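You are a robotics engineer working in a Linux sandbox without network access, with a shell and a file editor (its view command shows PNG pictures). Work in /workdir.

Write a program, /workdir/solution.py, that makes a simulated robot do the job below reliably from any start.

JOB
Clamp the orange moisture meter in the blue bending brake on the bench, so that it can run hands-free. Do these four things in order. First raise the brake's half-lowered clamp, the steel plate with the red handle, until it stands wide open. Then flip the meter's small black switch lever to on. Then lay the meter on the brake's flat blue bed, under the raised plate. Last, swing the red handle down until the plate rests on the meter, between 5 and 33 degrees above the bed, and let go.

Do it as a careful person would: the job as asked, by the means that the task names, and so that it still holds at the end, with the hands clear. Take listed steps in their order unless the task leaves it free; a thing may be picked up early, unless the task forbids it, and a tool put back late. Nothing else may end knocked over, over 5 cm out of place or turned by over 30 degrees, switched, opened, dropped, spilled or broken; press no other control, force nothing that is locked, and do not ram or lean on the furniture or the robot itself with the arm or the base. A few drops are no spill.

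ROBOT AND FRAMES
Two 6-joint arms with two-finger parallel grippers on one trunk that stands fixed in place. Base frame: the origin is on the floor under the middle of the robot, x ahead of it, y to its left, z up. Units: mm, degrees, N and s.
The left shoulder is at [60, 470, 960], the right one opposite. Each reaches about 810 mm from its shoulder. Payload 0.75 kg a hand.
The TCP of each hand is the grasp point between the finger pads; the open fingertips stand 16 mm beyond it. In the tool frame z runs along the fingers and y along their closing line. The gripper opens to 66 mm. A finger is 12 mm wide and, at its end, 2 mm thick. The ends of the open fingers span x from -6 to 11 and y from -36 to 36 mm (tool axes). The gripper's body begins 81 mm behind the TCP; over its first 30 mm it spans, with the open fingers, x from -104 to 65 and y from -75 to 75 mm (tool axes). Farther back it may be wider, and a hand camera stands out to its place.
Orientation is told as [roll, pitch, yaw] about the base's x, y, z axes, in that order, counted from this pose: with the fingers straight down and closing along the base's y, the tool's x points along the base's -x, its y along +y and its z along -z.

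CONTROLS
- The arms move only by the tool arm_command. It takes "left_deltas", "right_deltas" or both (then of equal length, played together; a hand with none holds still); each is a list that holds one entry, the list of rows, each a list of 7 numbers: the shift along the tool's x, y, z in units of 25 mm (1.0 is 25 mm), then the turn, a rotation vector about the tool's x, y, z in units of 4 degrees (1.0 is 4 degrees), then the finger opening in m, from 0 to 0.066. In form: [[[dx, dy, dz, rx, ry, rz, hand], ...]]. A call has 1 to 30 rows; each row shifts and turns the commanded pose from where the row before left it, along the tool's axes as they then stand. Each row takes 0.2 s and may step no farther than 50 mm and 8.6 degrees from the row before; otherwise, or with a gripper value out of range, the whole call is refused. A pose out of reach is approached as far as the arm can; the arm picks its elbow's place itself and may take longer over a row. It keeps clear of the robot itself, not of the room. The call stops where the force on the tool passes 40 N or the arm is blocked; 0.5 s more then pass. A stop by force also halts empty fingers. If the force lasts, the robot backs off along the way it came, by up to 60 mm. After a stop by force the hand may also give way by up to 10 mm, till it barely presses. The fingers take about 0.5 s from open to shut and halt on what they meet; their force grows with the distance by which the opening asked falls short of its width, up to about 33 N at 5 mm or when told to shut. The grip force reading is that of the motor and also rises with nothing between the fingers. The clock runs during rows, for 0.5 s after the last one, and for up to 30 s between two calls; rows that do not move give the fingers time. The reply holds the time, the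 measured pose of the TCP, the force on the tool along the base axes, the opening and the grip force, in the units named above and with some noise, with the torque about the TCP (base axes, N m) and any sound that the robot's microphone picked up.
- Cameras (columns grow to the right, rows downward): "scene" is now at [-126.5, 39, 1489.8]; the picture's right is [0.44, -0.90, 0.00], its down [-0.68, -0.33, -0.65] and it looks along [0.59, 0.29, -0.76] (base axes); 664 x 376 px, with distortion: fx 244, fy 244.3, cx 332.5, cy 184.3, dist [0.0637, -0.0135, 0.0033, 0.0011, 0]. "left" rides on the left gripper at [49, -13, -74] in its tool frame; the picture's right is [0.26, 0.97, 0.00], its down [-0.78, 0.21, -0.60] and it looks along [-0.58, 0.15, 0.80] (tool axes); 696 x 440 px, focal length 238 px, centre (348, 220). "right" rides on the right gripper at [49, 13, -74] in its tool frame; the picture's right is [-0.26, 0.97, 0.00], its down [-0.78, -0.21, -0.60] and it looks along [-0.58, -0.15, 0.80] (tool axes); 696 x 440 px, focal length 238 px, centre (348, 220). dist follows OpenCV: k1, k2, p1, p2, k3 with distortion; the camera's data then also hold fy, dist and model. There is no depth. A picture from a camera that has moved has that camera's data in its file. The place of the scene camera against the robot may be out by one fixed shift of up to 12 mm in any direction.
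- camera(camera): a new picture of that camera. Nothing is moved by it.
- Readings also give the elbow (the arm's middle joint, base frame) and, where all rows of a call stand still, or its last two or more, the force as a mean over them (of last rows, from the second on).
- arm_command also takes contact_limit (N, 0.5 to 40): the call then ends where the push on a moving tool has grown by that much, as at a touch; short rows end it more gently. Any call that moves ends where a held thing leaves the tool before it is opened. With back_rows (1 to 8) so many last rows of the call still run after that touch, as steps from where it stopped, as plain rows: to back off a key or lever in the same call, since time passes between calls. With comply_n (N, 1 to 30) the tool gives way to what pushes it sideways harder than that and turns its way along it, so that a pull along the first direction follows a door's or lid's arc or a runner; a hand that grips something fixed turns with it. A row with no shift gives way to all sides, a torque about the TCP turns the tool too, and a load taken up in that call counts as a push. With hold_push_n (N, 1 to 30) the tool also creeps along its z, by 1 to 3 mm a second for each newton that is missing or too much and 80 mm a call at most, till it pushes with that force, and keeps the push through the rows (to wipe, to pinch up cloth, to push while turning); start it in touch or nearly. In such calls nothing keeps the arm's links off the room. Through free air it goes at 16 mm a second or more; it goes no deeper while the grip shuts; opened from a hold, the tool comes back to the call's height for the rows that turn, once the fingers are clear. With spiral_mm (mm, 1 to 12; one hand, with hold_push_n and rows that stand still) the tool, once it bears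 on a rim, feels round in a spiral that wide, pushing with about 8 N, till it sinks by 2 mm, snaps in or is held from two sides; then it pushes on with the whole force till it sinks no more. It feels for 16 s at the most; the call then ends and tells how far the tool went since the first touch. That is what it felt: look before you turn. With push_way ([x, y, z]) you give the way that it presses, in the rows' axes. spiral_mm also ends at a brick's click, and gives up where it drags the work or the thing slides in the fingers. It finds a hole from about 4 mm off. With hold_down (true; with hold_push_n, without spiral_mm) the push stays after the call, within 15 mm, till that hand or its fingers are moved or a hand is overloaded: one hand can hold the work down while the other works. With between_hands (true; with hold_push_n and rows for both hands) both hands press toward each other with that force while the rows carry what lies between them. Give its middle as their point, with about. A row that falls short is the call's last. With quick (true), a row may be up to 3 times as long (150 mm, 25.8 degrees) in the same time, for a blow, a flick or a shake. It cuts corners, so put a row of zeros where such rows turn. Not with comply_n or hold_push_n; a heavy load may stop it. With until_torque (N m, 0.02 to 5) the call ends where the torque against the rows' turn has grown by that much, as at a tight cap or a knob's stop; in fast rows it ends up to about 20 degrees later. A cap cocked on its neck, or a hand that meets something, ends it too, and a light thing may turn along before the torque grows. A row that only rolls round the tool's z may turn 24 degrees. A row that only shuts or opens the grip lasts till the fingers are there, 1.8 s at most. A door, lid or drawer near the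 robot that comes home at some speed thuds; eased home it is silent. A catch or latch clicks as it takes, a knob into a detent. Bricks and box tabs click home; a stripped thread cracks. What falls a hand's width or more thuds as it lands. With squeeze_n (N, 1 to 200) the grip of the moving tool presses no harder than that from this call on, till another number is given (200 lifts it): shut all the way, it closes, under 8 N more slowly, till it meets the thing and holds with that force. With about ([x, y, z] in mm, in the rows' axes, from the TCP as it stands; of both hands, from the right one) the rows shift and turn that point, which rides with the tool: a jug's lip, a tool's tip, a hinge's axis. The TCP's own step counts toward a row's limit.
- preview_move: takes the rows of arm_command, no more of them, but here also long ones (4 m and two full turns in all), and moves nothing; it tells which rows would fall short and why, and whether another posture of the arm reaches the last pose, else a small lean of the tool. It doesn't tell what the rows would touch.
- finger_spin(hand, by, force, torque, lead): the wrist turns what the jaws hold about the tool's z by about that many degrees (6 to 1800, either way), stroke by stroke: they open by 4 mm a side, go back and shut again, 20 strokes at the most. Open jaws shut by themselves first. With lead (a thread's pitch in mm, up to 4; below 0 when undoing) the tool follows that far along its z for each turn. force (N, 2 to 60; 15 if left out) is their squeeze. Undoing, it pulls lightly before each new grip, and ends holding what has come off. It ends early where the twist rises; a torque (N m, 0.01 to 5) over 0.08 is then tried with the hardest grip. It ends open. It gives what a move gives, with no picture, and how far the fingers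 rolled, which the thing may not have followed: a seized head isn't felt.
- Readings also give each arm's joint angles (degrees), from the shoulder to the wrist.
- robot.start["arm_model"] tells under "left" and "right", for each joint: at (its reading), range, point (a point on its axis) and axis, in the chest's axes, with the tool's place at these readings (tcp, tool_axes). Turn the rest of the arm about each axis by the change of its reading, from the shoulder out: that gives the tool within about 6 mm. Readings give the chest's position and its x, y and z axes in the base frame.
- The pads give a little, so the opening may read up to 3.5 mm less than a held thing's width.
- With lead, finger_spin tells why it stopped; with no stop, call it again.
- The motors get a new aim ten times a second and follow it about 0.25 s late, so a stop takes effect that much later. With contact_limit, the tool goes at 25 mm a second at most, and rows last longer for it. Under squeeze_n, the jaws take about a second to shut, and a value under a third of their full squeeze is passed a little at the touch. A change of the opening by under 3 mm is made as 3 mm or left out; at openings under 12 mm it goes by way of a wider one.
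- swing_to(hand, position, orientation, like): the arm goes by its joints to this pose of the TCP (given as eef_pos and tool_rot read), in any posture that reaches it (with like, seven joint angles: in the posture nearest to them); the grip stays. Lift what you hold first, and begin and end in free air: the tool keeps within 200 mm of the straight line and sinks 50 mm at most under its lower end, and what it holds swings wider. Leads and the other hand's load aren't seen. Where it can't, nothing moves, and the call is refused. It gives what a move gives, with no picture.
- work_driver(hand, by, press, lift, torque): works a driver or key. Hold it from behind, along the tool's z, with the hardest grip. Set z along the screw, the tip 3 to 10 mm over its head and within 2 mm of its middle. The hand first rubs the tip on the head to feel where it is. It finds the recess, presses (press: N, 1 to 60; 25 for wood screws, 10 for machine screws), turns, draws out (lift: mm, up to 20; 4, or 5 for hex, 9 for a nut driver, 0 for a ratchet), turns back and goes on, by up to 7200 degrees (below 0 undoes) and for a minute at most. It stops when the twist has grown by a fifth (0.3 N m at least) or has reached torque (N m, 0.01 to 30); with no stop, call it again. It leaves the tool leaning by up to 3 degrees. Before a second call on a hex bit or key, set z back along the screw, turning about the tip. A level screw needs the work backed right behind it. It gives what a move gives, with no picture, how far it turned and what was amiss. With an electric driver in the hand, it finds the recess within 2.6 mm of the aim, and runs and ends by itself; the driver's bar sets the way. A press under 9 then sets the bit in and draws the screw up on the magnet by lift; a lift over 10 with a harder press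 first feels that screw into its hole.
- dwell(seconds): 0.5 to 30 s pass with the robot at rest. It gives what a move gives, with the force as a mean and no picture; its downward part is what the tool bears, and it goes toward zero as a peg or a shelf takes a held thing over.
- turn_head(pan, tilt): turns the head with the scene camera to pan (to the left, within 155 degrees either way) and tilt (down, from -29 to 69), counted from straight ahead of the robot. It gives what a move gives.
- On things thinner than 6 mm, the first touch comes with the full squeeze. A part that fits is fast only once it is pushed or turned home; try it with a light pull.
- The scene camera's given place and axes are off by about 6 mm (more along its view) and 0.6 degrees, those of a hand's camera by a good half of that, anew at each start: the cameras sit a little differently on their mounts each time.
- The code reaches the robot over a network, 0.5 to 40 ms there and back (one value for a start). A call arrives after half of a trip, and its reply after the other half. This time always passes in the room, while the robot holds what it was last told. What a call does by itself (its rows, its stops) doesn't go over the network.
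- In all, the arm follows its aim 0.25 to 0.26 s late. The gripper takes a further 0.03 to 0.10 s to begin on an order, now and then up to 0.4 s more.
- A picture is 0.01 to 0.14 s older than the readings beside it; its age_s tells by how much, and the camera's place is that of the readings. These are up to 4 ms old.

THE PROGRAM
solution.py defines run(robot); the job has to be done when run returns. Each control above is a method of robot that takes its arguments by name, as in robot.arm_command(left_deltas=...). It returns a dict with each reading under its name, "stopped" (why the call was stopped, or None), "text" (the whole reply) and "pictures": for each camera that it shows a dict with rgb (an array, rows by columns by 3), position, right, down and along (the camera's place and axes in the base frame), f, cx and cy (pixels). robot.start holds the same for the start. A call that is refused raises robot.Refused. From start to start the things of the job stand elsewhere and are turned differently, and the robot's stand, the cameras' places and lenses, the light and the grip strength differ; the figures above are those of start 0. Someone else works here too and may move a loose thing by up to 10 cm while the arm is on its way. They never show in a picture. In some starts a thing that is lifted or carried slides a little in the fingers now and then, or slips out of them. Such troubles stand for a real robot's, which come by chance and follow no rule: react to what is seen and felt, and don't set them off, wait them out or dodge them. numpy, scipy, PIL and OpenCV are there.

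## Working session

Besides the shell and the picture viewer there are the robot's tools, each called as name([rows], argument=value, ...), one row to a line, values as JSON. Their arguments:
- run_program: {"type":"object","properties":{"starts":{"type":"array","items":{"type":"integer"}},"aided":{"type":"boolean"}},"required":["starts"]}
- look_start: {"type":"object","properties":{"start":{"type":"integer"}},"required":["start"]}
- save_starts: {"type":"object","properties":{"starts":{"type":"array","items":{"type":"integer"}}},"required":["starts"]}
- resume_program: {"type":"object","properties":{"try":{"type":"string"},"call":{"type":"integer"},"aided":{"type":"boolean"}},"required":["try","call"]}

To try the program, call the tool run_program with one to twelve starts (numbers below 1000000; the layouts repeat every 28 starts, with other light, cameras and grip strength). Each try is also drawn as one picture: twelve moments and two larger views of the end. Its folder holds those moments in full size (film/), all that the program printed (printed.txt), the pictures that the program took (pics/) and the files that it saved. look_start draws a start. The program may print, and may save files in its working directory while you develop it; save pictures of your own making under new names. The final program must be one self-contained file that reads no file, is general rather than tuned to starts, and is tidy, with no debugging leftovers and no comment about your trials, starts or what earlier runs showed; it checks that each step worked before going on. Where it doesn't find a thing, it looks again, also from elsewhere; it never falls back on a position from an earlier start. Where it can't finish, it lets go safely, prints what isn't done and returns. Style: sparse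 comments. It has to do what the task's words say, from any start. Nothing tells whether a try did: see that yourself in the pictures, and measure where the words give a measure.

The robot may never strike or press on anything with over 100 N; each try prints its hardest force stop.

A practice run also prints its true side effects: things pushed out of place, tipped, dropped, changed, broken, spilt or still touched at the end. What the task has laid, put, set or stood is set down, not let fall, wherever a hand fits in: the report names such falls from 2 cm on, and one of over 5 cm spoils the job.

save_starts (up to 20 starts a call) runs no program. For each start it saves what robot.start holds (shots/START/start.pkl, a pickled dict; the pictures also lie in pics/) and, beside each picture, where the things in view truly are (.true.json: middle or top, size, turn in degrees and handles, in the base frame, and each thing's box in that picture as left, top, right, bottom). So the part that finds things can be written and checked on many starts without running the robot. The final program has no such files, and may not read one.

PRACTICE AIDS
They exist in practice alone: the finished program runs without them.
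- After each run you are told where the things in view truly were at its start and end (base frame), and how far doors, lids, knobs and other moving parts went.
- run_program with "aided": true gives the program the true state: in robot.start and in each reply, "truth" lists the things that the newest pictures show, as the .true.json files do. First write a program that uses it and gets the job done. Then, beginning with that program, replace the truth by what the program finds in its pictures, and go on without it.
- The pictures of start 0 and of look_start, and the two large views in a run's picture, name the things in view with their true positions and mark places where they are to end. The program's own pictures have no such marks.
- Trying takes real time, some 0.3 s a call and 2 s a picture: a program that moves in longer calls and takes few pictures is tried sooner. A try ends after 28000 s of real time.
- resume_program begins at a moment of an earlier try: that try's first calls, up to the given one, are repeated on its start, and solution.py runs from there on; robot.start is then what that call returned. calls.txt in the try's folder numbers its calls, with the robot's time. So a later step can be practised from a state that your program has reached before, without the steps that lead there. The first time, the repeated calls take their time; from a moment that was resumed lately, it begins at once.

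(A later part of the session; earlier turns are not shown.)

run_program(starts=[9,13,7,26,6,22], aided=true)

```text
start 9: the program ran to its end; ended at 267 s after 139 calls; force stops 0; side effects: none; picture: runs/010_start9/film.png
truly, at the start (base frame, mm): flashing brake clamp middle [570.0, 170.0, 1035.0], turned to 35.0 degrees (shut 0.0, open 85.0); moisture meter power switch middle [372.0, -36.0, 904.0], turned to -0.0 degrees (shut 0.0, open 50.0); moisture meter middle [379.0, 4.0, 874.0], turned -9.0 degrees; flashing brake bed top [570.0, 105.0, 960.0], turned 0.0 degrees; emergency light cord middle [565.0, 413.0, 1117.0]; anchors tilt bin middle [487.0, 267.0, 1321.0], turned to -0.0 degrees (shut 0.0, open 42.0); duct fan wheel middle [577.0, 620.0, 960.0], turned to -0.0 degrees (shut 0.0, open 360.0); barb tees tilt bin middle [612.0, 267.0, 1321.0], turned to -0.0 degrees (shut 0.0, open 42.0)
truly, at the end (base frame, mm): flashing brake clamp middle [570.0, 158.0, 1015.0], turned to 19.4 degrees (shut 0.0, open 85.0); moisture meter power switch middle [513.0, 70.0, 1004.0], turned to 50.0 degrees (shut 0.0, open 50.0); moisture meter middle [526.0, 96.0, 974.0], turned -26.0 degrees; flashing brake bed top [570.0, 105.0, 960.0], turned 0.0 degrees; anchors tilt bin middle [487.0, 267.0, 1321.0], turned to -0.0 degrees (shut 0.0, open 42.0)
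truly, parts that move: flashing brake clamp turns from 0 (shut) to 85 (open) degrees: 35 at the start, 19.4 to 85 on the way, 19.4 at the end; moisture meter power switch turns from 0 (shut) to 50 (open) degrees: -0 at the start, -0 to 50 on the way, 50 at the end; anchors tilt bin turns from 0 (shut) to 42 (open) degrees: -0 at the start, -0 to -0 on the way, -0 at the end; duct fan wheel turns from 0 (shut) to 360 (open) degrees: -0 at the start, -0 to -0 on the way, -0 at the end; barb tees tilt bin turns from 0 (shut) to 42 (open) degrees: -0 at the start, -0 to -0 on the way, -0 at the end; flashing brake apron lever turns from 0 (shut) to 92 (open) degrees: -0 at the start, -0 to -0 on the way, -0 at the end; clamps tilt bin turns from 0 (shut) to 42 (open) degrees: -0 at the start, -0 to -0 on the way, -0 at the end; flashing strip leg turns from 0 (shut) to 110 (open) degrees: 0 at the start, 0 to 0 on the way, 0 at the end

start 13: the program ran to its end; ended at 240 s after 146 calls; force stops 0; side effects: none; picture: runs/010_start13/film.png
truly, at the start (base frame, mm): flashing brake clamp middle [620.0, 170.0, 1035.0], turned to 35.0 degrees (shut 0.0, open 85.0); moisture meter power switch middle [520.0, 13.0, 904.0], turned to -0.0 degrees (shut 0.0, open 50.0); moisture meter middle [481.0, 23.0, 874.0], turned 76.0 degrees; flashing brake bed top [620.0, 105.0, 960.0], turned 0.0 degrees; emergency light cord middle [615.0, 413.0, 1117.0]; anchors tilt bin middle [538.0, 267.0, 1321.0], turned to -0.0 degrees (shut 0.0, open 42.0); duct fan wheel middle [627.0, 620.0, 960.0], turned to -0.0 degrees (shut 0.0, open 360.0); barb tees tilt bin middle [663.0, 267.0, 1321.0], turned to -0.0 degrees (shut 0.0, open 42.0)
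truly, at the end (base frame, mm): flashing brake clamp middle [620.0, 156.0, 1011.0], turned to 16.0 degrees (shut 0.0, open 85.0); moisture meter power switch middle [580.0, 78.0, 1004.0], turned to 50.0 degrees (shut 0.0, open 50.0); moisture meter middle [555.0, 92.0, 974.0], turned 61.0 degrees; flashing brake bed top [620.0, 105.0, 960.0], turned 0.0 degrees; anchors tilt bin middle [538.0, 267.0, 1321.0], turned to -0.0 degrees (shut 0.0, open 42.0)
truly, parts that move: flashing brake clamp turns from 0 (shut) to 85 (open) degrees: 35 at the start, 16 to 85 on the way, 16 at the end; moisture meter power switch turns from 0 (shut) to 50 (open) degrees: -0 at the start, -0 to 50 on the way, 50 at the end; anchors tilt bin turns from 0 (shut) to 42 (open) degrees: -0 at the start, -0 to -0 on the way, -0 at the end; duct fan wheel turns from 0 (shut) to 360 (open) degrees: -0 at the start, -0 to -0 on the way, -0 at the end; barb tees tilt bin turns from 0 (shut) to 42 (open) degrees: -0 at the start, -0 to -0 on the way, -0 at the end; flashing brake apron lever turns from 0 (shut) to 92 (open) degrees: -0 at the start, -0 to -0 on the way, -0 at the end; clamps tilt bin turns from 0 (shut) to 42 (open) degrees: -0 at the start, -0 to -0 on the way, -0 at the end; flashing strip leg turns from 0 (shut) to 110 (open) degrees: 0 at the start, 0 to 0 on the way, 0 at the end

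start 7: the program ran to its end; ended at 331 s after 175 calls; force stops 3, the hardest at 40 N; side effects: none; picture: runs/010_start7/film.png
truly, at the start (base frame, mm): flashing brake clamp middle [620.0, 170.0, 1035.0], turned to 35.0 degrees (shut 0.0, open 85.0); moisture meter power switch middle [383.0, -28.0, 904.0], turned to -0.0 degrees (shut 0.0, open 50.0); moisture meter middle [422.0, -16.0, 874.0], turned -74.0 degrees; flashing brake bed top [620.0, 105.0, 960.0], turned 0.0 degrees; emergency light cord middle [615.0, 413.0, 1117.0]; anchors tilt bin middle [538.0, 267.0, 1321.0], turned to -0.0 degrees (shut 0.0, open 42.0); duct fan wheel middle [627.0, 620.0, 960.0], turned to -0.0 degrees (shut 0.0, open 360.0); barb tees tilt bin middle [663.0, 267.0, 1321.0], turned to -0.0 degrees (shut 0.0, open 42.0)
truly, at the end (base frame, mm): flashing brake clamp middle [620.0, 158.0, 1015.0], turned to 19.4 degrees (shut 0.0, open 85.0); moisture meter power switch middle [547.0, 72.0, 1004.0], turned to 50.0 degrees (shut 0.0, open 50.0); moisture meter middle [561.0, 96.0, 974.0], turned -30.0 degrees; anchors tilt bin middle [538.0, 267.0, 1321.0], turned to -0.0 degrees (shut 0.0, open 42.0)
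truly, parts that move: flashing brake clamp turns from 0 (shut) to 85 (open) degrees: 35 at the start, 19.4 to 85 on the way, 19.4 at the end; moisture meter power switch turns from 0 (shut) to 50 (open) degrees: -0 at the start, -0 to 50 on the way, 50 at the end; anchors tilt bin turns from 0 (shut) to 42 (open) degrees: -0 at the start, -0 to -0 on the way, -0 at the end; duct fan wheel turns from 0 (shut) to 360 (open) degrees: -0 at the start, -0 to -0 on the way, -0 at the end; barb tees tilt bin turns from 0 (shut) to 42 (open) degrees: -0 at the start, -0 to -0 on the way, -0 at the end; flashing brake apron lever turns from 0 (shut) to 92 (open) degrees: -0 at the start, -0 to -0 on the way, -0 at the end; clamps tilt bin turns from 0 (shut) to 42 (open) degrees: -0 at the start, -0 to -0 on the way, -0 at the end; flashing strip leg turns from 0 (shut) to 110 (open) degrees: 0 at the start, 0 to 0 on the way, 0 at the end
Trying again: the meter isn't where it was.
Trying again: the meter slipped out of the fingers.

start 26: the program ran to its end; ended at 231 s after 116 calls; force stops 0; side effects: none; picture: runs/010_start26/film.png
truly, at the start (base frame, mm): flashing brake clamp middle [570.0, 120.0, 1035.0], turned to 35.0 degrees (shut 0.0, open 85.0); moisture meter power switch middle [349.0, 29.0, 904.0], turned to -0.0 degrees (shut 0.0, open 50.0); moisture meter middle [351.0, 69.0, 874.0], turned -3.0 degrees; flashing brake bed top [570.0, 55.0, 960.0], turned 0.0 degrees; emergency light cord middle [565.0, 363.0, 1117.0]; duct fan wheel middle [577.0, 570.0, 960.0], turned to -0.0 degrees (shut 0.0, open 360.0); anchors tilt bin middle [488.0, 217.0, 1321.0], turned to -0.0 degrees (shut 0.0, open 42.0); duct fan power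 switch middle [580.0, 686.0, 907.0], turned to -0.0 degrees (shut 0.0, open 50.0); barb tees tilt bin middle [612.0, 217.0, 1321.0], turned to -0.0 degrees (shut 0.0, open 42.0)
truly, at the end (base frame, mm): flashing brake clamp middle [570.0, 108.0, 1015.0], turned to 19.6 degrees (shut 0.0, open 85.0); moisture meter power switch middle [500.0, 21.0, 1004.0], turned to 50.0 degrees (shut 0.0, open 50.0); moisture meter middle [512.0, 47.0, 974.0], turned -24.0 degrees; flashing brake bed top [570.0, 55.0, 960.0], turned 0.0 degrees; anchors tilt bin middle [488.0, 217.0, 1321.0], turned to -0.0 degrees (shut 0.0, open 42.0)
truly, parts that move: flashing brake clamp turns from 0 (shut) to 85 (open) degrees: 35 at the start, 19.6 to 85 on the way, 19.6 at the end; moisture meter power switch turns from 0 (shut) to 50 (open) degrees: -0 at the start, -0 to 50 on the way, 50 at the end; duct fan wheel turns from 0 (shut) to 360 (open) degrees: -0 at the start, -0 to -0 on the way, -0 at the end; anchors tilt bin turns from 0 (shut) to 42 (open) degrees: -0 at the start, -0 to -0 on the way, -0 at the end; duct fan power switch turns from 0 (shut) to 50 (open) degrees: -0 at the start, -0 to -0 on the way, -0 at the end; barb tees tilt bin turns from 0 (shut) to 42 (open) degrees: -0 at the start, -0 to -0 on the way, -0 at the end; flashing brake apron lever turns from 0 (shut) to 92 (open) degrees: -0 at the start, -0 to -0 on the way, -0 at the end; clamps tilt bin turns from 0 (shut) to 42 (open) degrees: -0 at the start, -0 to -0 on the way, -0 at the end
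Trying again: the hand's camera doesn't show the brake.

start 6: the program ran to its end; ended at 299 s after 163 calls; force stops 0; side effects: none; picture: runs/010_start6/film.png
truly, at the start (base frame, mm): flashing brake clamp middle [570.0, 170.0, 1035.0], turned to 35.0 degrees (shut 0.0, open 85.0); moisture meter power switch middle [382.0, 40.0, 904.0], turned to -0.0 degrees (shut 0.0, open 50.0); moisture meter middle [421.0, 29.0, 874.0], turned -105.0 degrees; flashing brake bed top [570.0, 105.0, 960.0], turned 0.0 degrees; emergency light cord middle [565.0, 413.0, 1117.0]; anchors tilt bin middle [487.0, 267.0, 1321.0], turned to -0.0 degrees (shut 0.0, open 42.0); duct fan wheel middle [577.0, 620.0, 960.0], turned to -0.0 degrees (shut 0.0, open 360.0); barb tees tilt bin middle [612.0, 267.0, 1321.0], turned to -0.0 degrees (shut 0.0, open 42.0)
truly, at the end (base frame, mm): flashing brake clamp middle [570.0, 157.0, 1013.0], turned to 17.6 degrees (shut 0.0, open 85.0); moisture meter power switch middle [492.0, 85.0, 1004.0], turned to 50.0 degrees (shut 0.0, open 50.0); moisture meter middle [517.0, 99.0, 974.0], turned -60.0 degrees; flashing brake bed top [570.0, 105.0, 960.0], turned 0.0 degrees; anchors tilt bin middle [487.0, 267.0, 1321.0], turned to -0.0 degrees (shut 0.0, open 42.0)
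truly, parts that move: flashing brake clamp turns from 0 (shut) to 85 (open) degrees: 35 at the start, 17.6 to 85 on the way, 17.6 at the end; moisture meter power switch turns from 0 (shut) to 50 (open) degrees: -0 at the start, -0 to 50 on the way, 50 at the end; anchors tilt bin turns from 0 (shut) to 42 (open) degrees: -0 at the start, -0 to -0 on the way, -0 at the end; duct fan wheel turns from 0 (shut) to 360 (open) degrees: -0 at the start, -0 to -0 on the way, -0 at the end; barb tees tilt bin turns from 0 (shut) to 42 (open) degrees: -0 at the start, -0 to -0 on the way, -0 at the end; flashing brake apron lever turns from 0 (shut) to 92 (open) degrees: -0 at the start, -0 to -0 on the way, -0 at the end; clamps tilt bin turns from 0 (shut) to 42 (open) degrees: -0 at the start, -0 to -0 on the way, -0 at the end; flashing strip leg turns from 0 (shut) to 110 (open) degrees: 0 at the start, 0 to 0 on the way, 0 at the end
Trying again: the fingers don't get down round the meter.

start 22: the program ran to its end; ended at 366 s after 180 calls; force stops 0; side effects: none; picture: runs/010_start22/film.png
truly, at the start (base frame, mm): flashing brake clamp middle [570.0, 120.0, 1035.0], turned to 35.0 degrees (shut 0.0, open 85.0); moisture meter power switch middle [409.0, -69.0, 904.0], turned to -0.0 degrees (shut 0.0, open 50.0); moisture meter middle [444.0, -48.0, 874.0], turned -58.0 degrees; flashing brake bed top [570.0, 55.0, 960.0], turned 0.0 degrees; emergency light cord middle [565.0, 363.0, 1117.0]; duct fan wheel middle [577.0, 570.0, 960.0], turned to -0.0 degrees (shut 0.0, open 360.0); anchors tilt bin middle [488.0, 217.0, 1321.0], turned to -0.0 degrees (shut 0.0, open 42.0); duct fan power switch middle [580.0, 686.0, 907.0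], turned to -0.0 degrees (shut 0.0, open 50.0); barb tees tilt bin middle [612.0, 217.0, 1321.0], turned to -0.0 degrees (shut 0.0, open 42.0)
truly, at the end (base frame, mm): flashing brake clamp middle [570.0, 106.0, 1011.0], turned to 16.7 degrees (shut 0.0, open 85.0); moisture meter power switch middle [503.0, 31.0, 1004.0], turned to 50.0 degrees (shut 0.0, open 50.0); moisture meter middle [527.0, 45.0, 974.0], turned -60.0 degrees; flashing brake bed top [570.0, 55.0, 960.0], turned 0.0 degrees; anchors tilt bin middle [488.0, 217.0, 1321.0], turned to -0.0 degrees (shut 0.0, open 42.0)
truly, parts that move: flashing brake clamp turns from 0 (shut) to 85 (open) degrees: 35 at the start, 16.7 to 85 on the way, 16.7 at the end; moisture meter power switch turns from 0 (shut) to 50 (open) degrees: -0 at the start, -0 to 50 on the way, 50 at the end; duct fan wheel turns from 0 (shut) to 360 (open) degrees: -0 at the start, -0 to -0 on the way, -0 at the end; anchors tilt bin turns from 0 (shut) to 42 (open) degrees: -0 at the start, -0 to -0 on the way, -0 at the end; duct fan power switch turns from 0 (shut) to 50 (open) degrees: -0 at the start, -0 to -0 on the way, -0 at the end; barb tees tilt bin turns from 0 (shut) to 42 (open) degrees: -0 at the start, -0 to -0 on the way, -0 at the end; flashing brake apron lever turns from 0 (shut) to 92 (open) degrees: -0 at the start, -0 to -0 on the way, -0 at the end; clamps tilt bin turns from 0 (shut) to 42 (open) degrees: -0 at the start, -0 to -0 on the way, -0 at the end
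Trying again: the fingers don't get down round the meter.
Trying again: the hand's camera doesn't show the brake.
```

```bash
cd /workdir; ls; ls runs; wc -l src/*.py; cat src/h_job.py
```

```text
dev
pics
runs
shots
solution.py
src
start0
summ.py
002_start1
004_start0
005_start0
006_start0
007_start0
007_start3
007_start7
008_start0
009_start1
009_start2
009_start3
009_start8
009_start9
010_start13
010_start22
010_start26
010_start6
010_start7
010_start9
  158 src/a_geo.py
   72 src/b_kin.py
  179 src/c_arm.py
  183 src/d_see.py
  124 src/e_find.py
  145 src/f_sight.py
  218 src/g_plan.py
  321 src/h_job.py
 1400 total


# ---------------------------------------------------------------- the job

PARKED = np.array([25.0, -45.0, 110.0, 0.0, 100.0, 0.0])
HANDLE_GAP = 44.0
WIDE_OPEN = CLAMP_OPEN - 4
HEAD_VIEWS = ((15, 45), (-10, 45), (40, 45), (15, 25), (-35, 30), (60, 30))


def hover(tool):
    """The pose before a grasp, with the fingertips just above the case."""
    return shifted(backed(tool, 26), UP * 26 * (1 + tool[2, 2]))


class Job:
    def __init__(self, robot):
        self.rig = Rig(robot)
        self.arms = list(self.rig.arms.values())
        self.sight = Sight(self.rig)
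        self.plan = Planner(self.rig, self.sight)
        self.held = None
        for arm in self.arms:
            self.sight.calibrate(arm, robot.start["pictures"][arm.side])

    # ---- getting about and finding things

    def travel(self, arm, goal):
        """Go through free air to a tool pose or to joint angles."""
        for _ in range(6):
            q = arm.solve(goal)[0] if goal.ndim == 2 else goal
            if not arm.follow(self.plan.arm_route(arm, q), 36.0):
                return
        raise Trouble(f"the {arm.side} arm is held up on its way")

    def park(self, *busy):
        for arm in self.arms:
            if arm not in busy and np.abs(arm.q - PARKED).max() > 8:
                self.travel(arm, PARKED)

    def free_hands(self):
        for arm in self.arms:
            if arm.grip < OPEN:
                self.let_go(arm)
        self.park()

    def find_brake(self):
        if self.sight.find_brake(self.sight.scene_view()):
            return
        for pan, tilt in HEAD_VIEWS:
            self.rig.call("turn_head", pan=pan, tilt=tilt)
            if self.sight.find_brake(self.sight.scene_view()):
                return
        raise Trouble("the brake is not to be seen")

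    def find_meter(self):
        sight = self.sight
        if sight.survey().meter_clear:
            return
        self.park()
        if sight.survey().meter_clear:
            return
        for arm, tool in self.plan.lookouts():
            self.park(arm)
            self.travel(arm, tool)
            if sight.look(arm).meter_clear:
                return
        raise Trouble("the meter is not to be seen")

    # ---- the clamp

    def handle(self, angle):
        return self.sight.brake @ handle_pose(angle)

    def take_handle(self):
        sight = self.sight
        arm = max(self.arms, key=lambda arm: arm.solve(self.handle(np.linspace(10, 90, 9)))[1].min())
        self.park(arm)
        self.travel(arm, backed(self.handle(sight.angle), 90))
        for back in (45, 28):
            fit = sight.look(arm, angle_spread=2, seek=False)
            if not fit.clear("brake"):
                raise Trouble("the hand's camera doesn't show the brake")
            if fit.meter_gone and sight.on_bed(sight.meter) and sight.angle > WIDE_OPEN:
                raise Trouble("the meter is no longer on the bed")
            arm.straight(backed(self.handle(sight.angle), back), within=3)
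        arm.set_grip(HANDLE_GAP)
        arm.straight(self.handle(sight.angle), pace=10, within=3.5)
        return arm

    def turn_clamp(self, arm, stop):
        """Turn the clamp by its handle till it meets what stops it near this angle; tells where it then stands."""
        def turned():
            _, y, z = apply(inverse(self.sight.brake @ clamp_frame(0)), arm.pose[:3, 3])
            return np.degrees(np.arctan2(z, -y))

        aim = angle = self.sight.angle
        offset, way, jams = angle - turned(), np.sign(stop - angle), 0
        while jams < 2 and way * (aim - angle) < 24 and way * (angle - stop) < 7:
            target = aim + way * max(way * (stop - aim), 2.5)
            halted = arm.trace(self.handle(np.linspace(aim, target, 30)), 8, False, self.handle(aim))
            gain = way * (turned() + offset - angle)
            angle += way * gain
            aim = angle if halted else target
            if way * (angle - stop) > -2 and (halted or gain < 1.1):
                break
            jams += bool(halted) and gain < 1.5
        return np.clip(angle - 2 * way, 0, CLAMP_OPEN)

    def swing(self, stop):
        """Take the handle, turn the clamp to a stop and let go. Gives what the hand's camera then shows."""
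        arm = self.take_handle()
        if 8 < arm.set_grip(0) < 19:
            self.sight.angle = self.turn_clamp(arm, stop)
            arm.relax(0.8)
        arm.set_grip(HANDLE_GAP)
        arm.straight(backed(arm.pose, 60))
        arm.set_grip(OPEN)
        fit = self.sight.look(arm, angle_spread=5, seek=False)
        self.park()
        return fit

    def raise_clamp(self):
        for _ in range(4):
            if self.sight.angle > WIDE_OPEN:
                return
            self.swing(CLAMP_OPEN)
            self.sight.survey()
        if self.sight.angle < WIDE_OPEN - 4:
            raise Trouble("the clamp doesn't stand wide open")

    def resting_angle(self):
        """The angle at which the plate meets the meter's case."""
        top = np.stack(np.meshgrid(np.linspace(-22, 22, 9), np.linspace(-59, 59, 25), [28.0]), -1).reshape(-1, 3)
        angles = np.arange(40, 0, -0.25)
        points = apply(inverse(self.sight.brake @ clamp_frame(angles)) @ self.sight.meter, top)
        return angles[np.argmax(CLAMP_PLATE.distance(points).min(1) < 1.5)]

    def lower_clamp(self):
        resting = self.resting_angle()
        for _ in range(3):
            fits = self.swing(resting), self.sight.survey()
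            if any(fit.meter_gone for fit in fits) or self.sight.angle < resting - 4:
                raise Trouble("the meter is not under the plate")
            if self.sight.angle < resting + 3:
                return
        raise Trouble("the plate doesn't come down on the meter")

    # ---- the meter

    def confirm(self, arm, expected):
        """Look at the meter and make sure that it lies about where it was planned for."""
        fit = self.sight.look(arm)
        distance, angle = gap(self.sight.meter, expected)
        if not fit.meter_clear or distance > 14 or angle > 9:
            raise Trouble("the meter isn't where it was")

    def take(self, arm, grasp):
        sight, expected = self.sight, self.sight.meter
        self.park(arm)
        self.travel(arm, backed(expected @ grasp, VIEW_BACK))
        self.confirm(arm, expected)
        for _ in range(4):
            arm.straight(hover(sight.meter @ grasp), within=2)
            self.confirm(arm, expected)
            if abs((inverse(sight.meter) @ arm.pose)[0, 3]) < 2.2:
                break
        arm.press(sight.meter @ grasp, 7)
        if 3.5 < gap(arm.pose, sight.meter @ grasp)[0] < 10:
            arm.straight(sight.meter @ grasp, pace=7, within=3)
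        if gap(arm.pose, sight.meter @ grasp)[0] > 7:
            arm.straight(backed(sight.meter @ grasp, VIEW_BACK))
            raise Trouble("the fingers don't get down round the meter")
        if not 49 < arm.set_grip(0) < 60:
            raise Trouble("the meter isn't in the fingers")
        self.held = inverse(arm.pose) @ sight.meter
        self.held[1, 3] = 0.0
        self.watch(arm)

    def watch(self, arm):
        """Find how the meter sits in the hand."""
        if arm.reading("opening") < 45:
            self.held = None
            raise Trouble("the meter slipped out of the fingers")
        if self.sight.look(arm, self.held).meter_clear:
            self.held = inverse(arm.pose) @ self.sight.meter
        self.sight.meter = arm.pose @ self.held

    def let_go(self, arm):
        arm.relax()
        arm.set_grip(OPEN)
        tool, self.held = arm.pose, None
        self.sight.meter = self.sight.lay_flat(self.sight.meter)
        arm.straight(hover(tool), pace=10)
        arm.straight(backed(tool, VIEW_BACK))

    def bearing(self, grasp):
        """The hand's pose on a level meter, and by how much the meter hangs down from that level."""
        level = pose(inverse(self.held)[:3, 3], grasp[:3, :3])
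        return level, -apply(level @ self.held, [(x, y, 0) for x in (-22, 22) for y in (-58, 58)])[:, 2].min()

    def convey(self, arm, grasp, goal, path=None):
        """Bring the held meter to just above a goal, in stages with a look after each."""
        for _ in range(30):
            if path is None:
                path = self.plan.meter_route(arm, grasp, goal)
                if path is None:
                    raise Trouble("there is no free way for the meter")
            level, droop = self.bearing(grasp)
            stage, path = shifted(path[:7] @ level, UP * droop), path[7:]
            halted = arm.trace(np.concatenate([line(arm.pose, stage[0])[1:-1], stage]), 11)
            self.watch(arm)
            distance = gap(arm.pose, stage[-1])[0]
            if not len(path) and distance < 14:
                return
            if halted or distance > 10:
                path = None
        raise Trouble("the meter doesn't get to its place")

    def set_down(self, arm, grasp, goal):
        arm.straight(shifted(goal @ self.bearing(grasp)[0], 6 * UP), pace=7, within=3)
        self.watch(arm)
        depth = 2.0
        for _ in range(4):
            halted = arm.press(shifted(goal @ self.bearing(grasp)[0], -depth * UP), 5)
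            self.watch(arm)
            height = self.sight.meter[2, 3] - goal[2, 3]
            if height < 3:
                break
            depth += 0 if halted else height
        self.let_go(arm)

    def carry(self, arm, grasp, goal):
        origin, path = self.sight.meter, self.plan.meter_route(arm, grasp, goal)
        if path is None:
            return False
        self.take(arm, grasp)
        try:
            self.convey(arm, grasp, goal, path if gap(self.sight.meter, origin)[0] < 6 else None)
        except Trouble as trouble:
            if self.held is None:
                raise
            print(f"Putting the meter back: {trouble}.")
            goal = origin
            self.convey(arm, grasp, goal)
        self.set_down(arm, grasp, goal)
        if not self.sight.look(arm).meter_clear:
            raise Trouble("the meter doesn't lie where it was put")
        return True

    def stroke(self, arm, push):
        """Push the lever over with the shut fingers, harder and harder till it clicks."""
        start, aim = self.sight.meter @ STROKE @ push
        step = 4 * self.sight.meter[:3, 1]
        arm.set_grip(0)
        arm.straight(start, pace=10, within=2)
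        self.rig.heard = ""
        halted = arm.press(aim, 5)
        for _ in range(12):
            if halted or "click" in self.rig.heard:
                break
            halted = arm.trace(shifted(aim, step)[None], 5, False, aim)
            aim = shifted(aim, step)
        arm.straight(start)
        arm.straight(backed(start, 50))
        arm.set_grip(OPEN)

    def flip(self, holder, grasp, push):
        """One hand holds the meter on the bench while the other pushes its lever."""
        sight, pusher = self.sight, self.plan.other(holder)
        self.take(holder, grasp)
        if not sight.lit:
            holder.press(shifted(holder.pose, -4 * UP), 14)
            expected = sight.meter = sight.lay_flat(sight.meter)
            self.travel(pusher, backed(expected @ STROKE[0] @ push, VIEW_BACK))
            self.confirm(pusher, expected)
            pusher.straight(backed(sight.meter @ STROKE[0] @ push, 25), within=2.5)
            self.confirm(pusher, expected)
            self.stroke(pusher, push)
            self.park(holder)
            self.watch(holder)
        self.let_go(holder)
        if not sight.look(holder).meter_clear:
            raise Trouble("the meter doesn't lie where it was held")
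        return True

    def laid(self):
        """Whether the meter lies on the bed with its case under the plate and its lever clear of it."""
        local = inverse(self.sight.brake) @ self.sight.meter
        lever = np.linalg.norm((apply(local, [(-8, -11, 58), (8, -11, 58)]) - [0, 0, HINGE_Z])[:, 1:], axis=1).min()
        return (self.sight.on_bed(self.sight.meter) and abs(local[0, 3]) < 72 and -160 < local[1, 3] < -120
                and abs(yaw_of(local)) < 75 and lever > 135 and 11 < self.resting_angle() < 28)

    def work_meter(self):
        """Switch the meter on and lay it on the bed, moving it on the bench where the arms need that."""
        for _ in range(8):
            if self.sight.lit and self.laid():
                return
            if not any(getattr(self, action)(*arguments) for action, *arguments in self.plan.options(self.sight.lit)):
                raise Trouble("the meter lies out of reach")
        raise Trouble("the meter isn't switched on and laid on the bed")

    def do(self):
        self.find_brake()
        self.sight.survey()
        for tries_left in reversed(range(9)):
            try:
                self.raise_clamp()
                self.find_meter()
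                self.work_meter()
                return self.lower_clamp()
            except Trouble as trouble:
                if not tries_left:
                    raise
                print(f"Trying again: {trouble}.")
                self.free_hands()


def run(robot):
    job = Job(robot)
    job.do()
```

```bash
cd /workdir; cat src/a_geo.py src/b_kin.py src/c_arm.py
```

```text
"""Clamp the moisture meter in the bending brake.

Lengths are in mm and angles in degrees; a pose is a 4x4 matrix in the base frame.
The brake's frame lies on the bench top under the middle of the clamp's hinge: x along the
hinge, y toward the wall. The meter's frame lies under the middle of its case: y toward the pins.
"""
import collections
import itertools

import cv2
import numpy as np
from scipy.sparse.csgraph import dijkstra
from scipy.spatial.transform import Rotation

SIDES = ("left", "right")
DOWN = np.diag([-1.0, 1.0, -1.0])
UP = np.array([0.0, 0.0, 1.0])
OPEN = 66.0

BENCH_Z = 860.0
BENCH_CORNER = (-270.7, -296.0)
BED_Z = 100.0
GAUGE_PINS = np.array([(-50.0, -60.0, 104.0), (50.0, -60.0, 104.0)])
HINGE_Z = 121.0
CLAMP_OPEN = 85.0
BAR = np.array([0.0, -85.0, 59.0])
BAR_HALF, BAR_RADIUS = 94.5, 7.5
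DISPLAY_Z = 28.8


class Trouble(Exception):
    """A step can't be done or didn't work."""


# ---------------------------------------------------------------- geometry

def unit(v):
    v = np.asarray(v, float)
    return v / np.linalg.norm(v, axis=-1, keepdims=True)


def wrap(angle):
    return (angle + 180.0) % 360.0 - 180.0


def pose(position=(0, 0, 0), axes=np.eye(3)):
    position, axes = np.asarray(position, float), np.asarray(axes, float)
    T = np.zeros(np.broadcast_shapes(position.shape[:-1], axes.shape[:-2]) + (4, 4))
    T[..., :3, :3], T[..., :3, 3], T[..., 3, 3] = axes, position, 1.0
    return T


def turn(axis, angle):
    """Rotation matrices about axis 0, 1 or 2."""
    angle = np.radians(np.asarray(angle, float))
    i, j = (axis + 1) % 3, (axis + 2) % 3
    R = np.zeros(angle.shape + (3, 3))
    R[..., axis, axis] = 1.0
    R[..., i, i] = R[..., j, j] = np.cos(angle)
    R[..., j, i] = np.sin(angle)
    R[..., i, j] = -np.sin(angle)
    return R


def from_vector(v):
    return Rotation.from_rotvec(v, degrees=True).as_matrix()


def to_vector(R):
    return Rotation.from_matrix(R).as_rotvec(degrees=True)


def inverse(T):
    return np.linalg.inv(T)


def apply(T, points):
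    return np.asarray(points, float) @ np.swapaxes(T[..., :3, :3], -1, -2) + (
        T[..., None, :3, 3] if T.ndim > 2 else T[:3, 3])


def shifted(T, by):
    return pose(by) @ T


def yaw_of(T):
    return float(np.degrees(np.arctan2(T[1, 0], T[0, 0])))


def flat_pose(x, y, z, yaw):
    return pose([x, y, z], turn(2, yaw))


def gap(A, B):
    """Distance and angle between two poses."""
    return np.linalg.norm(A[:3, 3] - B[:3, 3]), np.linalg.norm(to_vector(A[:3, :3].T @ B[:3, :3]))


def line(A, B, step=8.0):
    """Poses along the straight way from A to B, both included."""
    distance, angle = gap(A, B)
    t = np.linspace(0, 1, int(max(distance, 3 * angle) / step) + 2)[:, None]
    axes = A[:3, :3] @ from_vector(t * to_vector(A[:3, :3].T @ B[:3, :3]))
    return pose(A[:3, 3] + t * (B[:3, 3] - A[:3, 3]), axes)


def clamp_frame(angle):
    return pose([0, 0, HINGE_Z], turn(0, -np.asarray(angle, float)))


class Boxes:
    """A set of boxes, each given by a pose and its x, y and z spans in that pose."""

    def __init__(self, items):
        self.items = list(items)
        spans = np.array([s for _, s in self.items], float).reshape(-1, 3, 2)
        self.frames = np.array([T for T, _ in self.items]) @ pose(spans.mean(2))
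        self.half = np.diff(spans)[..., 0] / 2

    def __add__(self, other):
        return Boxes(self.items + other.items)

    def moved(self, T):
        return Boxes((T @ F, spans) for F, spans in self.items)

    def distance(self, points):
        flat = points.reshape(-1, 3).astype(np.float32)
        best = np.full(len(flat), np.inf, np.float32)
        for F, half in zip(inverse(self.frames).astype(np.float32), self.half.astype(np.float32)):
            d = np.abs(F[:3, :3] @ flat.T + F[:3, 3:]) - half[:, None]
            best = np.minimum(best, np.sqrt((np.maximum(d, 0) ** 2).sum(0)) + np.minimum(d.max(0), 0))
        return best.reshape(points.shape[:-1])

    def hides(self, eye, points):
        hidden = np.zeros(len(points), bool)
        for F, half in zip(inverse(self.frames), self.half - 0.4):
            start = apply(F, eye)
            way = apply(F, points) - start + 1e-9
            a, b = (-half - start) / way, (half - start) / way
            enter, leave = np.minimum(a, b).max(1), np.maximum(a, b).min(1)
            hidden |= (enter < leave) & (enter < 1) & (leave > 0)
        return hidden


def boxes(spans, T=np.eye(4)):
    return Boxes((T, s) for s in spans)


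BRAKE_BODY = boxes([(-130, 130, -133, 13, 4, 100), (-130, 130, -197, -137.5, 89, 100),
                    (-130, -111.5, -14, 14, 100, 133), (111.5, 130, -14, 14, 100, 133),
                    (-155, -135, -147, -115.5, 4, 84), (135, 155, -147, -115.5, 4, 84),
                    (-169.3, 169.3, -154, 50, 0, 4)])
CLAMP_PLATE = boxes([(-105, 105, -130, -73, -18, -7), (-103, -85, -94, 0, -7, 7.5), (85, 103, -94, 0, -7, 7.5)])
CLAMP_HANDLE = boxes([(-102, 102, -92.5, -77.5, 51.5, 66.5), (-102, -87, -92.5, -77.5, 7, 52), (87, 102, -92.5, -77.5, 7, 52)])
SURROUNDINGS = boxes([(-272, 1200, -297, 545, -200, 0), (-245, -202, 84, 176, 0, 640), (-252, 1200, 123, 140, 0, 700),
                      (-165, 1200, -20, 125, 408, 570), (135, 190, -295, -110, 90, 140), (-120, 1200, 140, 545, 0, 600)])
ROBOT_STAND = boxes([(-400, 160, -620, 620, 700, 890), (-400, -80, -200, 200, 890, 1700)])
METER_SOLID = boxes([(-28, 28, -65, 65, 0, 28), (-8, 8, -43, -12, 28, 57)])


# ---------------------------------------------------------------- arm model

HAND_SPHERES = 25
FINGERTIPS = [0, 1, 2, 6, 7, 8]


def hand_spheres(side, opening):
    """Centres and radii, in the tool frame, of spheres that cover the hand."""
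    mirror = 1 if side == "right" else -1
    finger = [(-1, 1, 12, 4.5), (6, 1, 12, 4.5), (1, 3, 0, 8), (-1, 7, -17, 14), (-4, 13, -40, 21), (-5, 14, -62, 25)]
    balls = [(x, way * (opening / 2 + y), z, r) for way in (-1, 1) for x, y, z, r in finger]
    balls += [(x, y, -96, 26) for x in (-20, 10) for y in (-50, -17, 17, 50)]
    balls += [(52, 13 * mirror, -80, 20), (-78, 0, -119, 40), (-42, 0, -128, 27), (0, 0, -135, 40), (0, 0, -168, 40)]
    balls = np.array(balls, float)
    return balls[:, :3], balls[:, 3]


class Kinematics:
    """One arm: base turn, shoulder, elbow and a spherical wrist that is kept bent one way."""

    def __init__(self, start, side):
        model = start["arm_model"][side]
        points = np.array(model["point"]) + start["chest position"]
        upper = points[3] - points[1]
        self.side = side
        self.mirror = np.sign(model["axis"][0][2])
        self.shoulder = points[1]
        self.upper = np.linalg.norm(upper)
        self.fore = np.linalg.norm(points[5] - points[3])
        self.hand = np.linalg.norm(np.array(model["tcp"]) - model["point"][5])
        self.crank = np.degrees(np.arctan2((upper @ turn(2, self.mirror * model["at"][0]))[0], upper[2])) - model["at"][1]
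        self.low, self.high = (np.delete(model["range"], 2, 0) + [6, -6]).T
        self.low[2], self.low[4] = 20.0, 14.0

    def links(self, q):
        """Elbow, wrist and tool pose at joint angles q (..., 6)."""
        q = np.moveaxis(np.asarray(q, float), -1, 0)
        base = turn(2, self.mirror * q[0])
        elbow = self.shoulder + self.upper * (base @ turn(1, q[1] + self.crank))[..., 2]
        fore = base @ turn(1, q[1] + q[2])
        wrist = elbow + self.fore * fore[..., 2]
        axes = fore @ turn(2, self.mirror * q[3]) @ turn(1, q[4]) @ turn(2, self.mirror * q[5])
        return elbow, wrist, pose(wrist + self.hand * axes[..., 2], axes)

    def tool(self, q):
        return self.links(q)[2]

    def solve(self, T):
        """Joint angles for tool poses T, and the least room they leave to a joint limit."""
        w = T[..., :3, 3] - self.hand * T[..., :3, 2] - self.shoulder
        reach = np.linalg.norm(w, axis=-1)
        heading = np.degrees(np.arctan2(w[..., 1], w[..., 0]))
        bend = np.arccos(np.clip((reach ** 2 - self.upper ** 2 - self.fore ** 2) / (2 * self.upper * self.fore), -1, 1))
        lean = np.degrees(np.arccos(w[..., 2] / reach)
                          - np.arctan2(self.fore * np.sin(bend), self.upper + self.fore * np.cos(bend)))
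        bend = np.degrees(bend)
        W = np.swapaxes(turn(2, heading) @ turn(1, lean + bend), -1, -2) @ T[..., :3, :3]
        wrist = np.degrees([np.arctan2(W[..., 1, 2], W[..., 0, 2]), np.arccos(np.clip(W[..., 2, 2], -1, 1)),
                            np.arctan2(W[..., 2, 1], -W[..., 2, 0])])
        q = np.stack([self.mirror * heading, lean - self.crank, bend + self.crank,
                      self.mirror * wrist[0], wrist[1], self.mirror * wrist[2]], -1)
        return q, np.minimum(q - self.low, self.high - q).min(-1)

    def spheres(self, q, opening):
        elbow, wrist, T = self.links(q)
        centres, radii = hand_spheres(self.side, opening)
        links = [wrist + t * (elbow - wrist) for t in np.linspace(0, 1, 8)]
        links += [elbow + t * (self.shoulder - elbow) for t in (0.2, 0.4, 0.6)]
        return (np.concatenate([apply(T, centres), np.stack(links, -2)], -2),
                np.r_[radii, 45, 45, 45, 38, 38, 42, 55, 62, 55, 40, 40])


# ---------------------------------------------------------------- motion

MM_PER_DEGREE = np.array([9.0, 10.0, 8.0, 3.5, 4.0, 2.0])
# Where each joint comes to rest against its aim, after turning backward and forward.
JOINT_LAG = np.array([[0.3, 1.8, 0.4, 0.2, 0.6, 0.25], [-0.2, 0.1, -0.6, -0.2, 0.1, -0.2]])
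LAG_SHARED = np.array([0.0, 0.0, 0.0, 0.8, 0.8, 0.5])


def route(start, goal, scale, limits, clearance, margin):
    """Shortest path through a random road map that keeps its distance. scale turns states into mm."""
    ends = clearance(np.array([start, goal]))
    rng = np.random.default_rng(0)

    def leg(a, b):
        return np.linspace(a, b, int(np.linalg.norm((b - a) * scale) / 10) + 2)

    def free(states, margin):
        away = np.linalg.norm((states[:, None] - [start, goal]) * scale, axis=2)
        return clearance(states) >= np.minimum(margin, (ends - 3 + 0.12 * away).min(1))

    if free(leg(start, goal), margin).all():
        return leg(start, goal)
    size = 40 + 0.1 * np.linalg.norm((goal - start) * scale)
    for count, spread, margin in ((200, size, margin), (400, 1.7 * size, margin), (700, 2.4 * size, 0.6 * margin)):
        nodes = start + rng.random((count, 1)) * (goal - start) + rng.normal(size=(count, len(scale))) * spread / scale
        nodes = np.clip(nodes, *limits)
        nodes = np.vstack([start, goal, nodes[free(nodes, margin + 2)]])
        cost = np.linalg.norm((nodes[:, None] - nodes) * scale, axis=2) ** 1.2
        checked = set()
        for _ in range(200):
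            before = dijkstra(cost, indices=1, return_predecessors=True)[1]
            if before[0] < 0:
                break
            chain = [0]
            while chain[-1] != 1:
                chain.append(before[chain[-1]])
            legs = list(zip(chain, chain[1:]))
            for a, b in legs:
                if (a, b) not in checked:
                    if not free(leg(nodes[a], nodes[b]), margin).all():
                        cost[a, b] = cost[b, a] = 0
                        break
                    checked.add((a, b))
            else:
                return np.vstack([leg(nodes[a], nodes[b]) for a, b in legs])
    return None


class Arm:
    """Moves one arm along joint paths, making up for the friction and sag of its joints."""

    def __init__(self, rig, side):
        self.rig, self.side = rig, side
        self.kin = Kinematics(rig.state, side)
        self.aim = self.q
        self.lag = JOINT_LAG.copy()
        self.forward = np.ones(6, bool)
        self.grip = OPEN
        self.shift, self.twist = np.zeros(3), np.eye(3)

    def reading(self, name):
        return self.rig.state[f"{self.side}_{name}"]

    @property
    def q(self):
        return np.delete(self.reading("joint angles"), 2)

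    @property
    def read_pose(self):
        axes = Rotation.from_euler("xyz", self.reading("tool_rot"), degrees=True).as_matrix() @ DOWN
        return pose(self.reading("eef_pos"), axes)

    @property
    def pose(self):
        """The tool's pose as corrected by the last look through its camera."""
        T = self.read_pose
        return pose(T[:3, 3] + self.shift, self.twist @ T[:3, :3])

    def solve(self, T):
        return self.kin.solve(pose(T[..., :3, 3] - self.shift, self.twist.T @ T[..., :3, :3]))

    def spheres(self, q, opening):
        centres, radii = self.kin.spheres(q, opening)
        tcp = self.kin.tool(q)[..., None, :3, 3]
        centres[..., :HAND_SPHERES, :] = tcp + (centres[..., :HAND_SPHERES, :] - tcp) @ self.twist.T
        return centres + self.shift, radii

    def send(self, aims, rest=0):
        """Command these joint angles, a row each; tells why the arm stopped short, if it did."""
        poses = self.kin.tool(np.vstack([self.aim, *aims]))
        rows = []
        for step in inverse(poses[:-1]) @ poses[1:]:
            distance, angle = gap(np.eye(4), step)
            parts = line(np.eye(4), step, 24.0) if distance > 48 or angle > 8.2 else [np.eye(4), step]
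            for a, b in zip(parts, parts[1:]):
                d = inverse(a) @ b
                rows.append([*d[:3, 3] / 25, *to_vector(d[:3, :3]) / 4])
        rows = [[*map(float, row), self.grip / 1000] for row in rows + [[0] * 6] * rest]
        for i in range(0, len(rows), 30):
            reply = self.rig.call("arm_command", **{f"{self.side}_deltas": [rows[i:i + 30]]})
            stop = reply["stopped"] or next((key for key in reply if "out of reach" in key), None)
            if stop:
                self.aim = self.q
                return stop
        self.aim = np.vstack([self.aim, *aims])[-1]
        return None

    def follow(self, path, pace, free=True, start=None):
        """Run along a joint path by `pace` mm a row. Only a run through free air teaches the lag."""
        path = np.vstack([self.q if start is None else start, path])
        run = np.r_[0, np.cumsum(np.linalg.norm(np.diff(path, axis=0) * MM_PER_DEGREE, axis=1))]
        stations = np.linspace(0, run[-1], int(run[-1] / pace) + 2)
        path = np.stack([np.interp(stations, run, joint) for joint in path.T], 1)
        aims, extreme = [], path[0]
        for q in path[1:]:
            moves = (np.abs(q - extreme) * MM_PER_DEGREE > 0.7) | ((q > extreme) == self.forward)
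            self.forward = np.where(moves, q > extreme, self.forward)
            extreme = np.where(moves, q, extreme)
            aims.append(q - np.where(self.forward, self.lag[1], self.lag[0]))
        stop = self.send(aims, rest=int(free))
        if free and not stop:
            miss = self.q - path[-1]
            self.lag += miss * np.where([~self.forward, self.forward], 1.0, LAG_SHARED)
            self.lag = np.clip(self.lag, JOINT_LAG - 2.5, JOINT_LAG + 2.5)
            self.lag[0] = np.maximum(self.lag[0], self.lag[1])
        return stop

    def trace(self, poses, pace, free=True, start=None):
        """Run along tool poses."""
        path, room = self.solve(poses)
        if room.min() < -5.5 or np.abs(np.diff(np.vstack([self.q, path]), axis=0)).max() > 40:
            raise Trouble(f"the {self.side} arm can't reach")
        return self.follow(path, pace, free, None if start is None else self.solve(start)[0])

    def straight(self, goal, pace=14.0, within=np.inf):
        """Move the tool straight through free air, and trim till it is `within` so many mm of the goal.

        At long reach the joints' friction alone can set off the force stop, so it goes on while it gains ground.
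        """
        trims = 0
        for _ in range(14):
            before = gap(self.pose, goal)[0]
            stop = self.trace(line(self.pose, goal)[1:], pace)
            trims += not stop
            if gap(self.pose, goal)[0] > before - 2 if stop else trims > 2 or max(gap(self.pose, goal)) < within:
                break
        return stop

    def press(self, goal, pace):
        """Move the tool straight toward a pose where it may meet something."""
        return self.trace(line(self.pose, goal)[1:], pace, free=False)

    def relax(self, share=1.0):
        """Take the push out of the joints."""
        self.send([self.aim + share * (self.q - self.lag.mean(0) - self.aim)])

        self.grip = opening
        self.send([], rest=5)
        return self.reading("opening")


class Rig:
    """The robot with its latest readings."""

    def __init__(self, robot):
        self.robot, self.state, self.heard = robot, dict(robot.start), ""
        self.arms = {side: Arm(self, side) for side in SIDES}

    def call(self, name, **arguments):
        reply = getattr(self.robot, name)(**arguments)
        self.state.update(reply)
        self.heard += str(reply.get("heard", ""))
        return reply

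    def picture(self, camera):
        return self.call("camera", camera=camera)["pictures"][camera]
```

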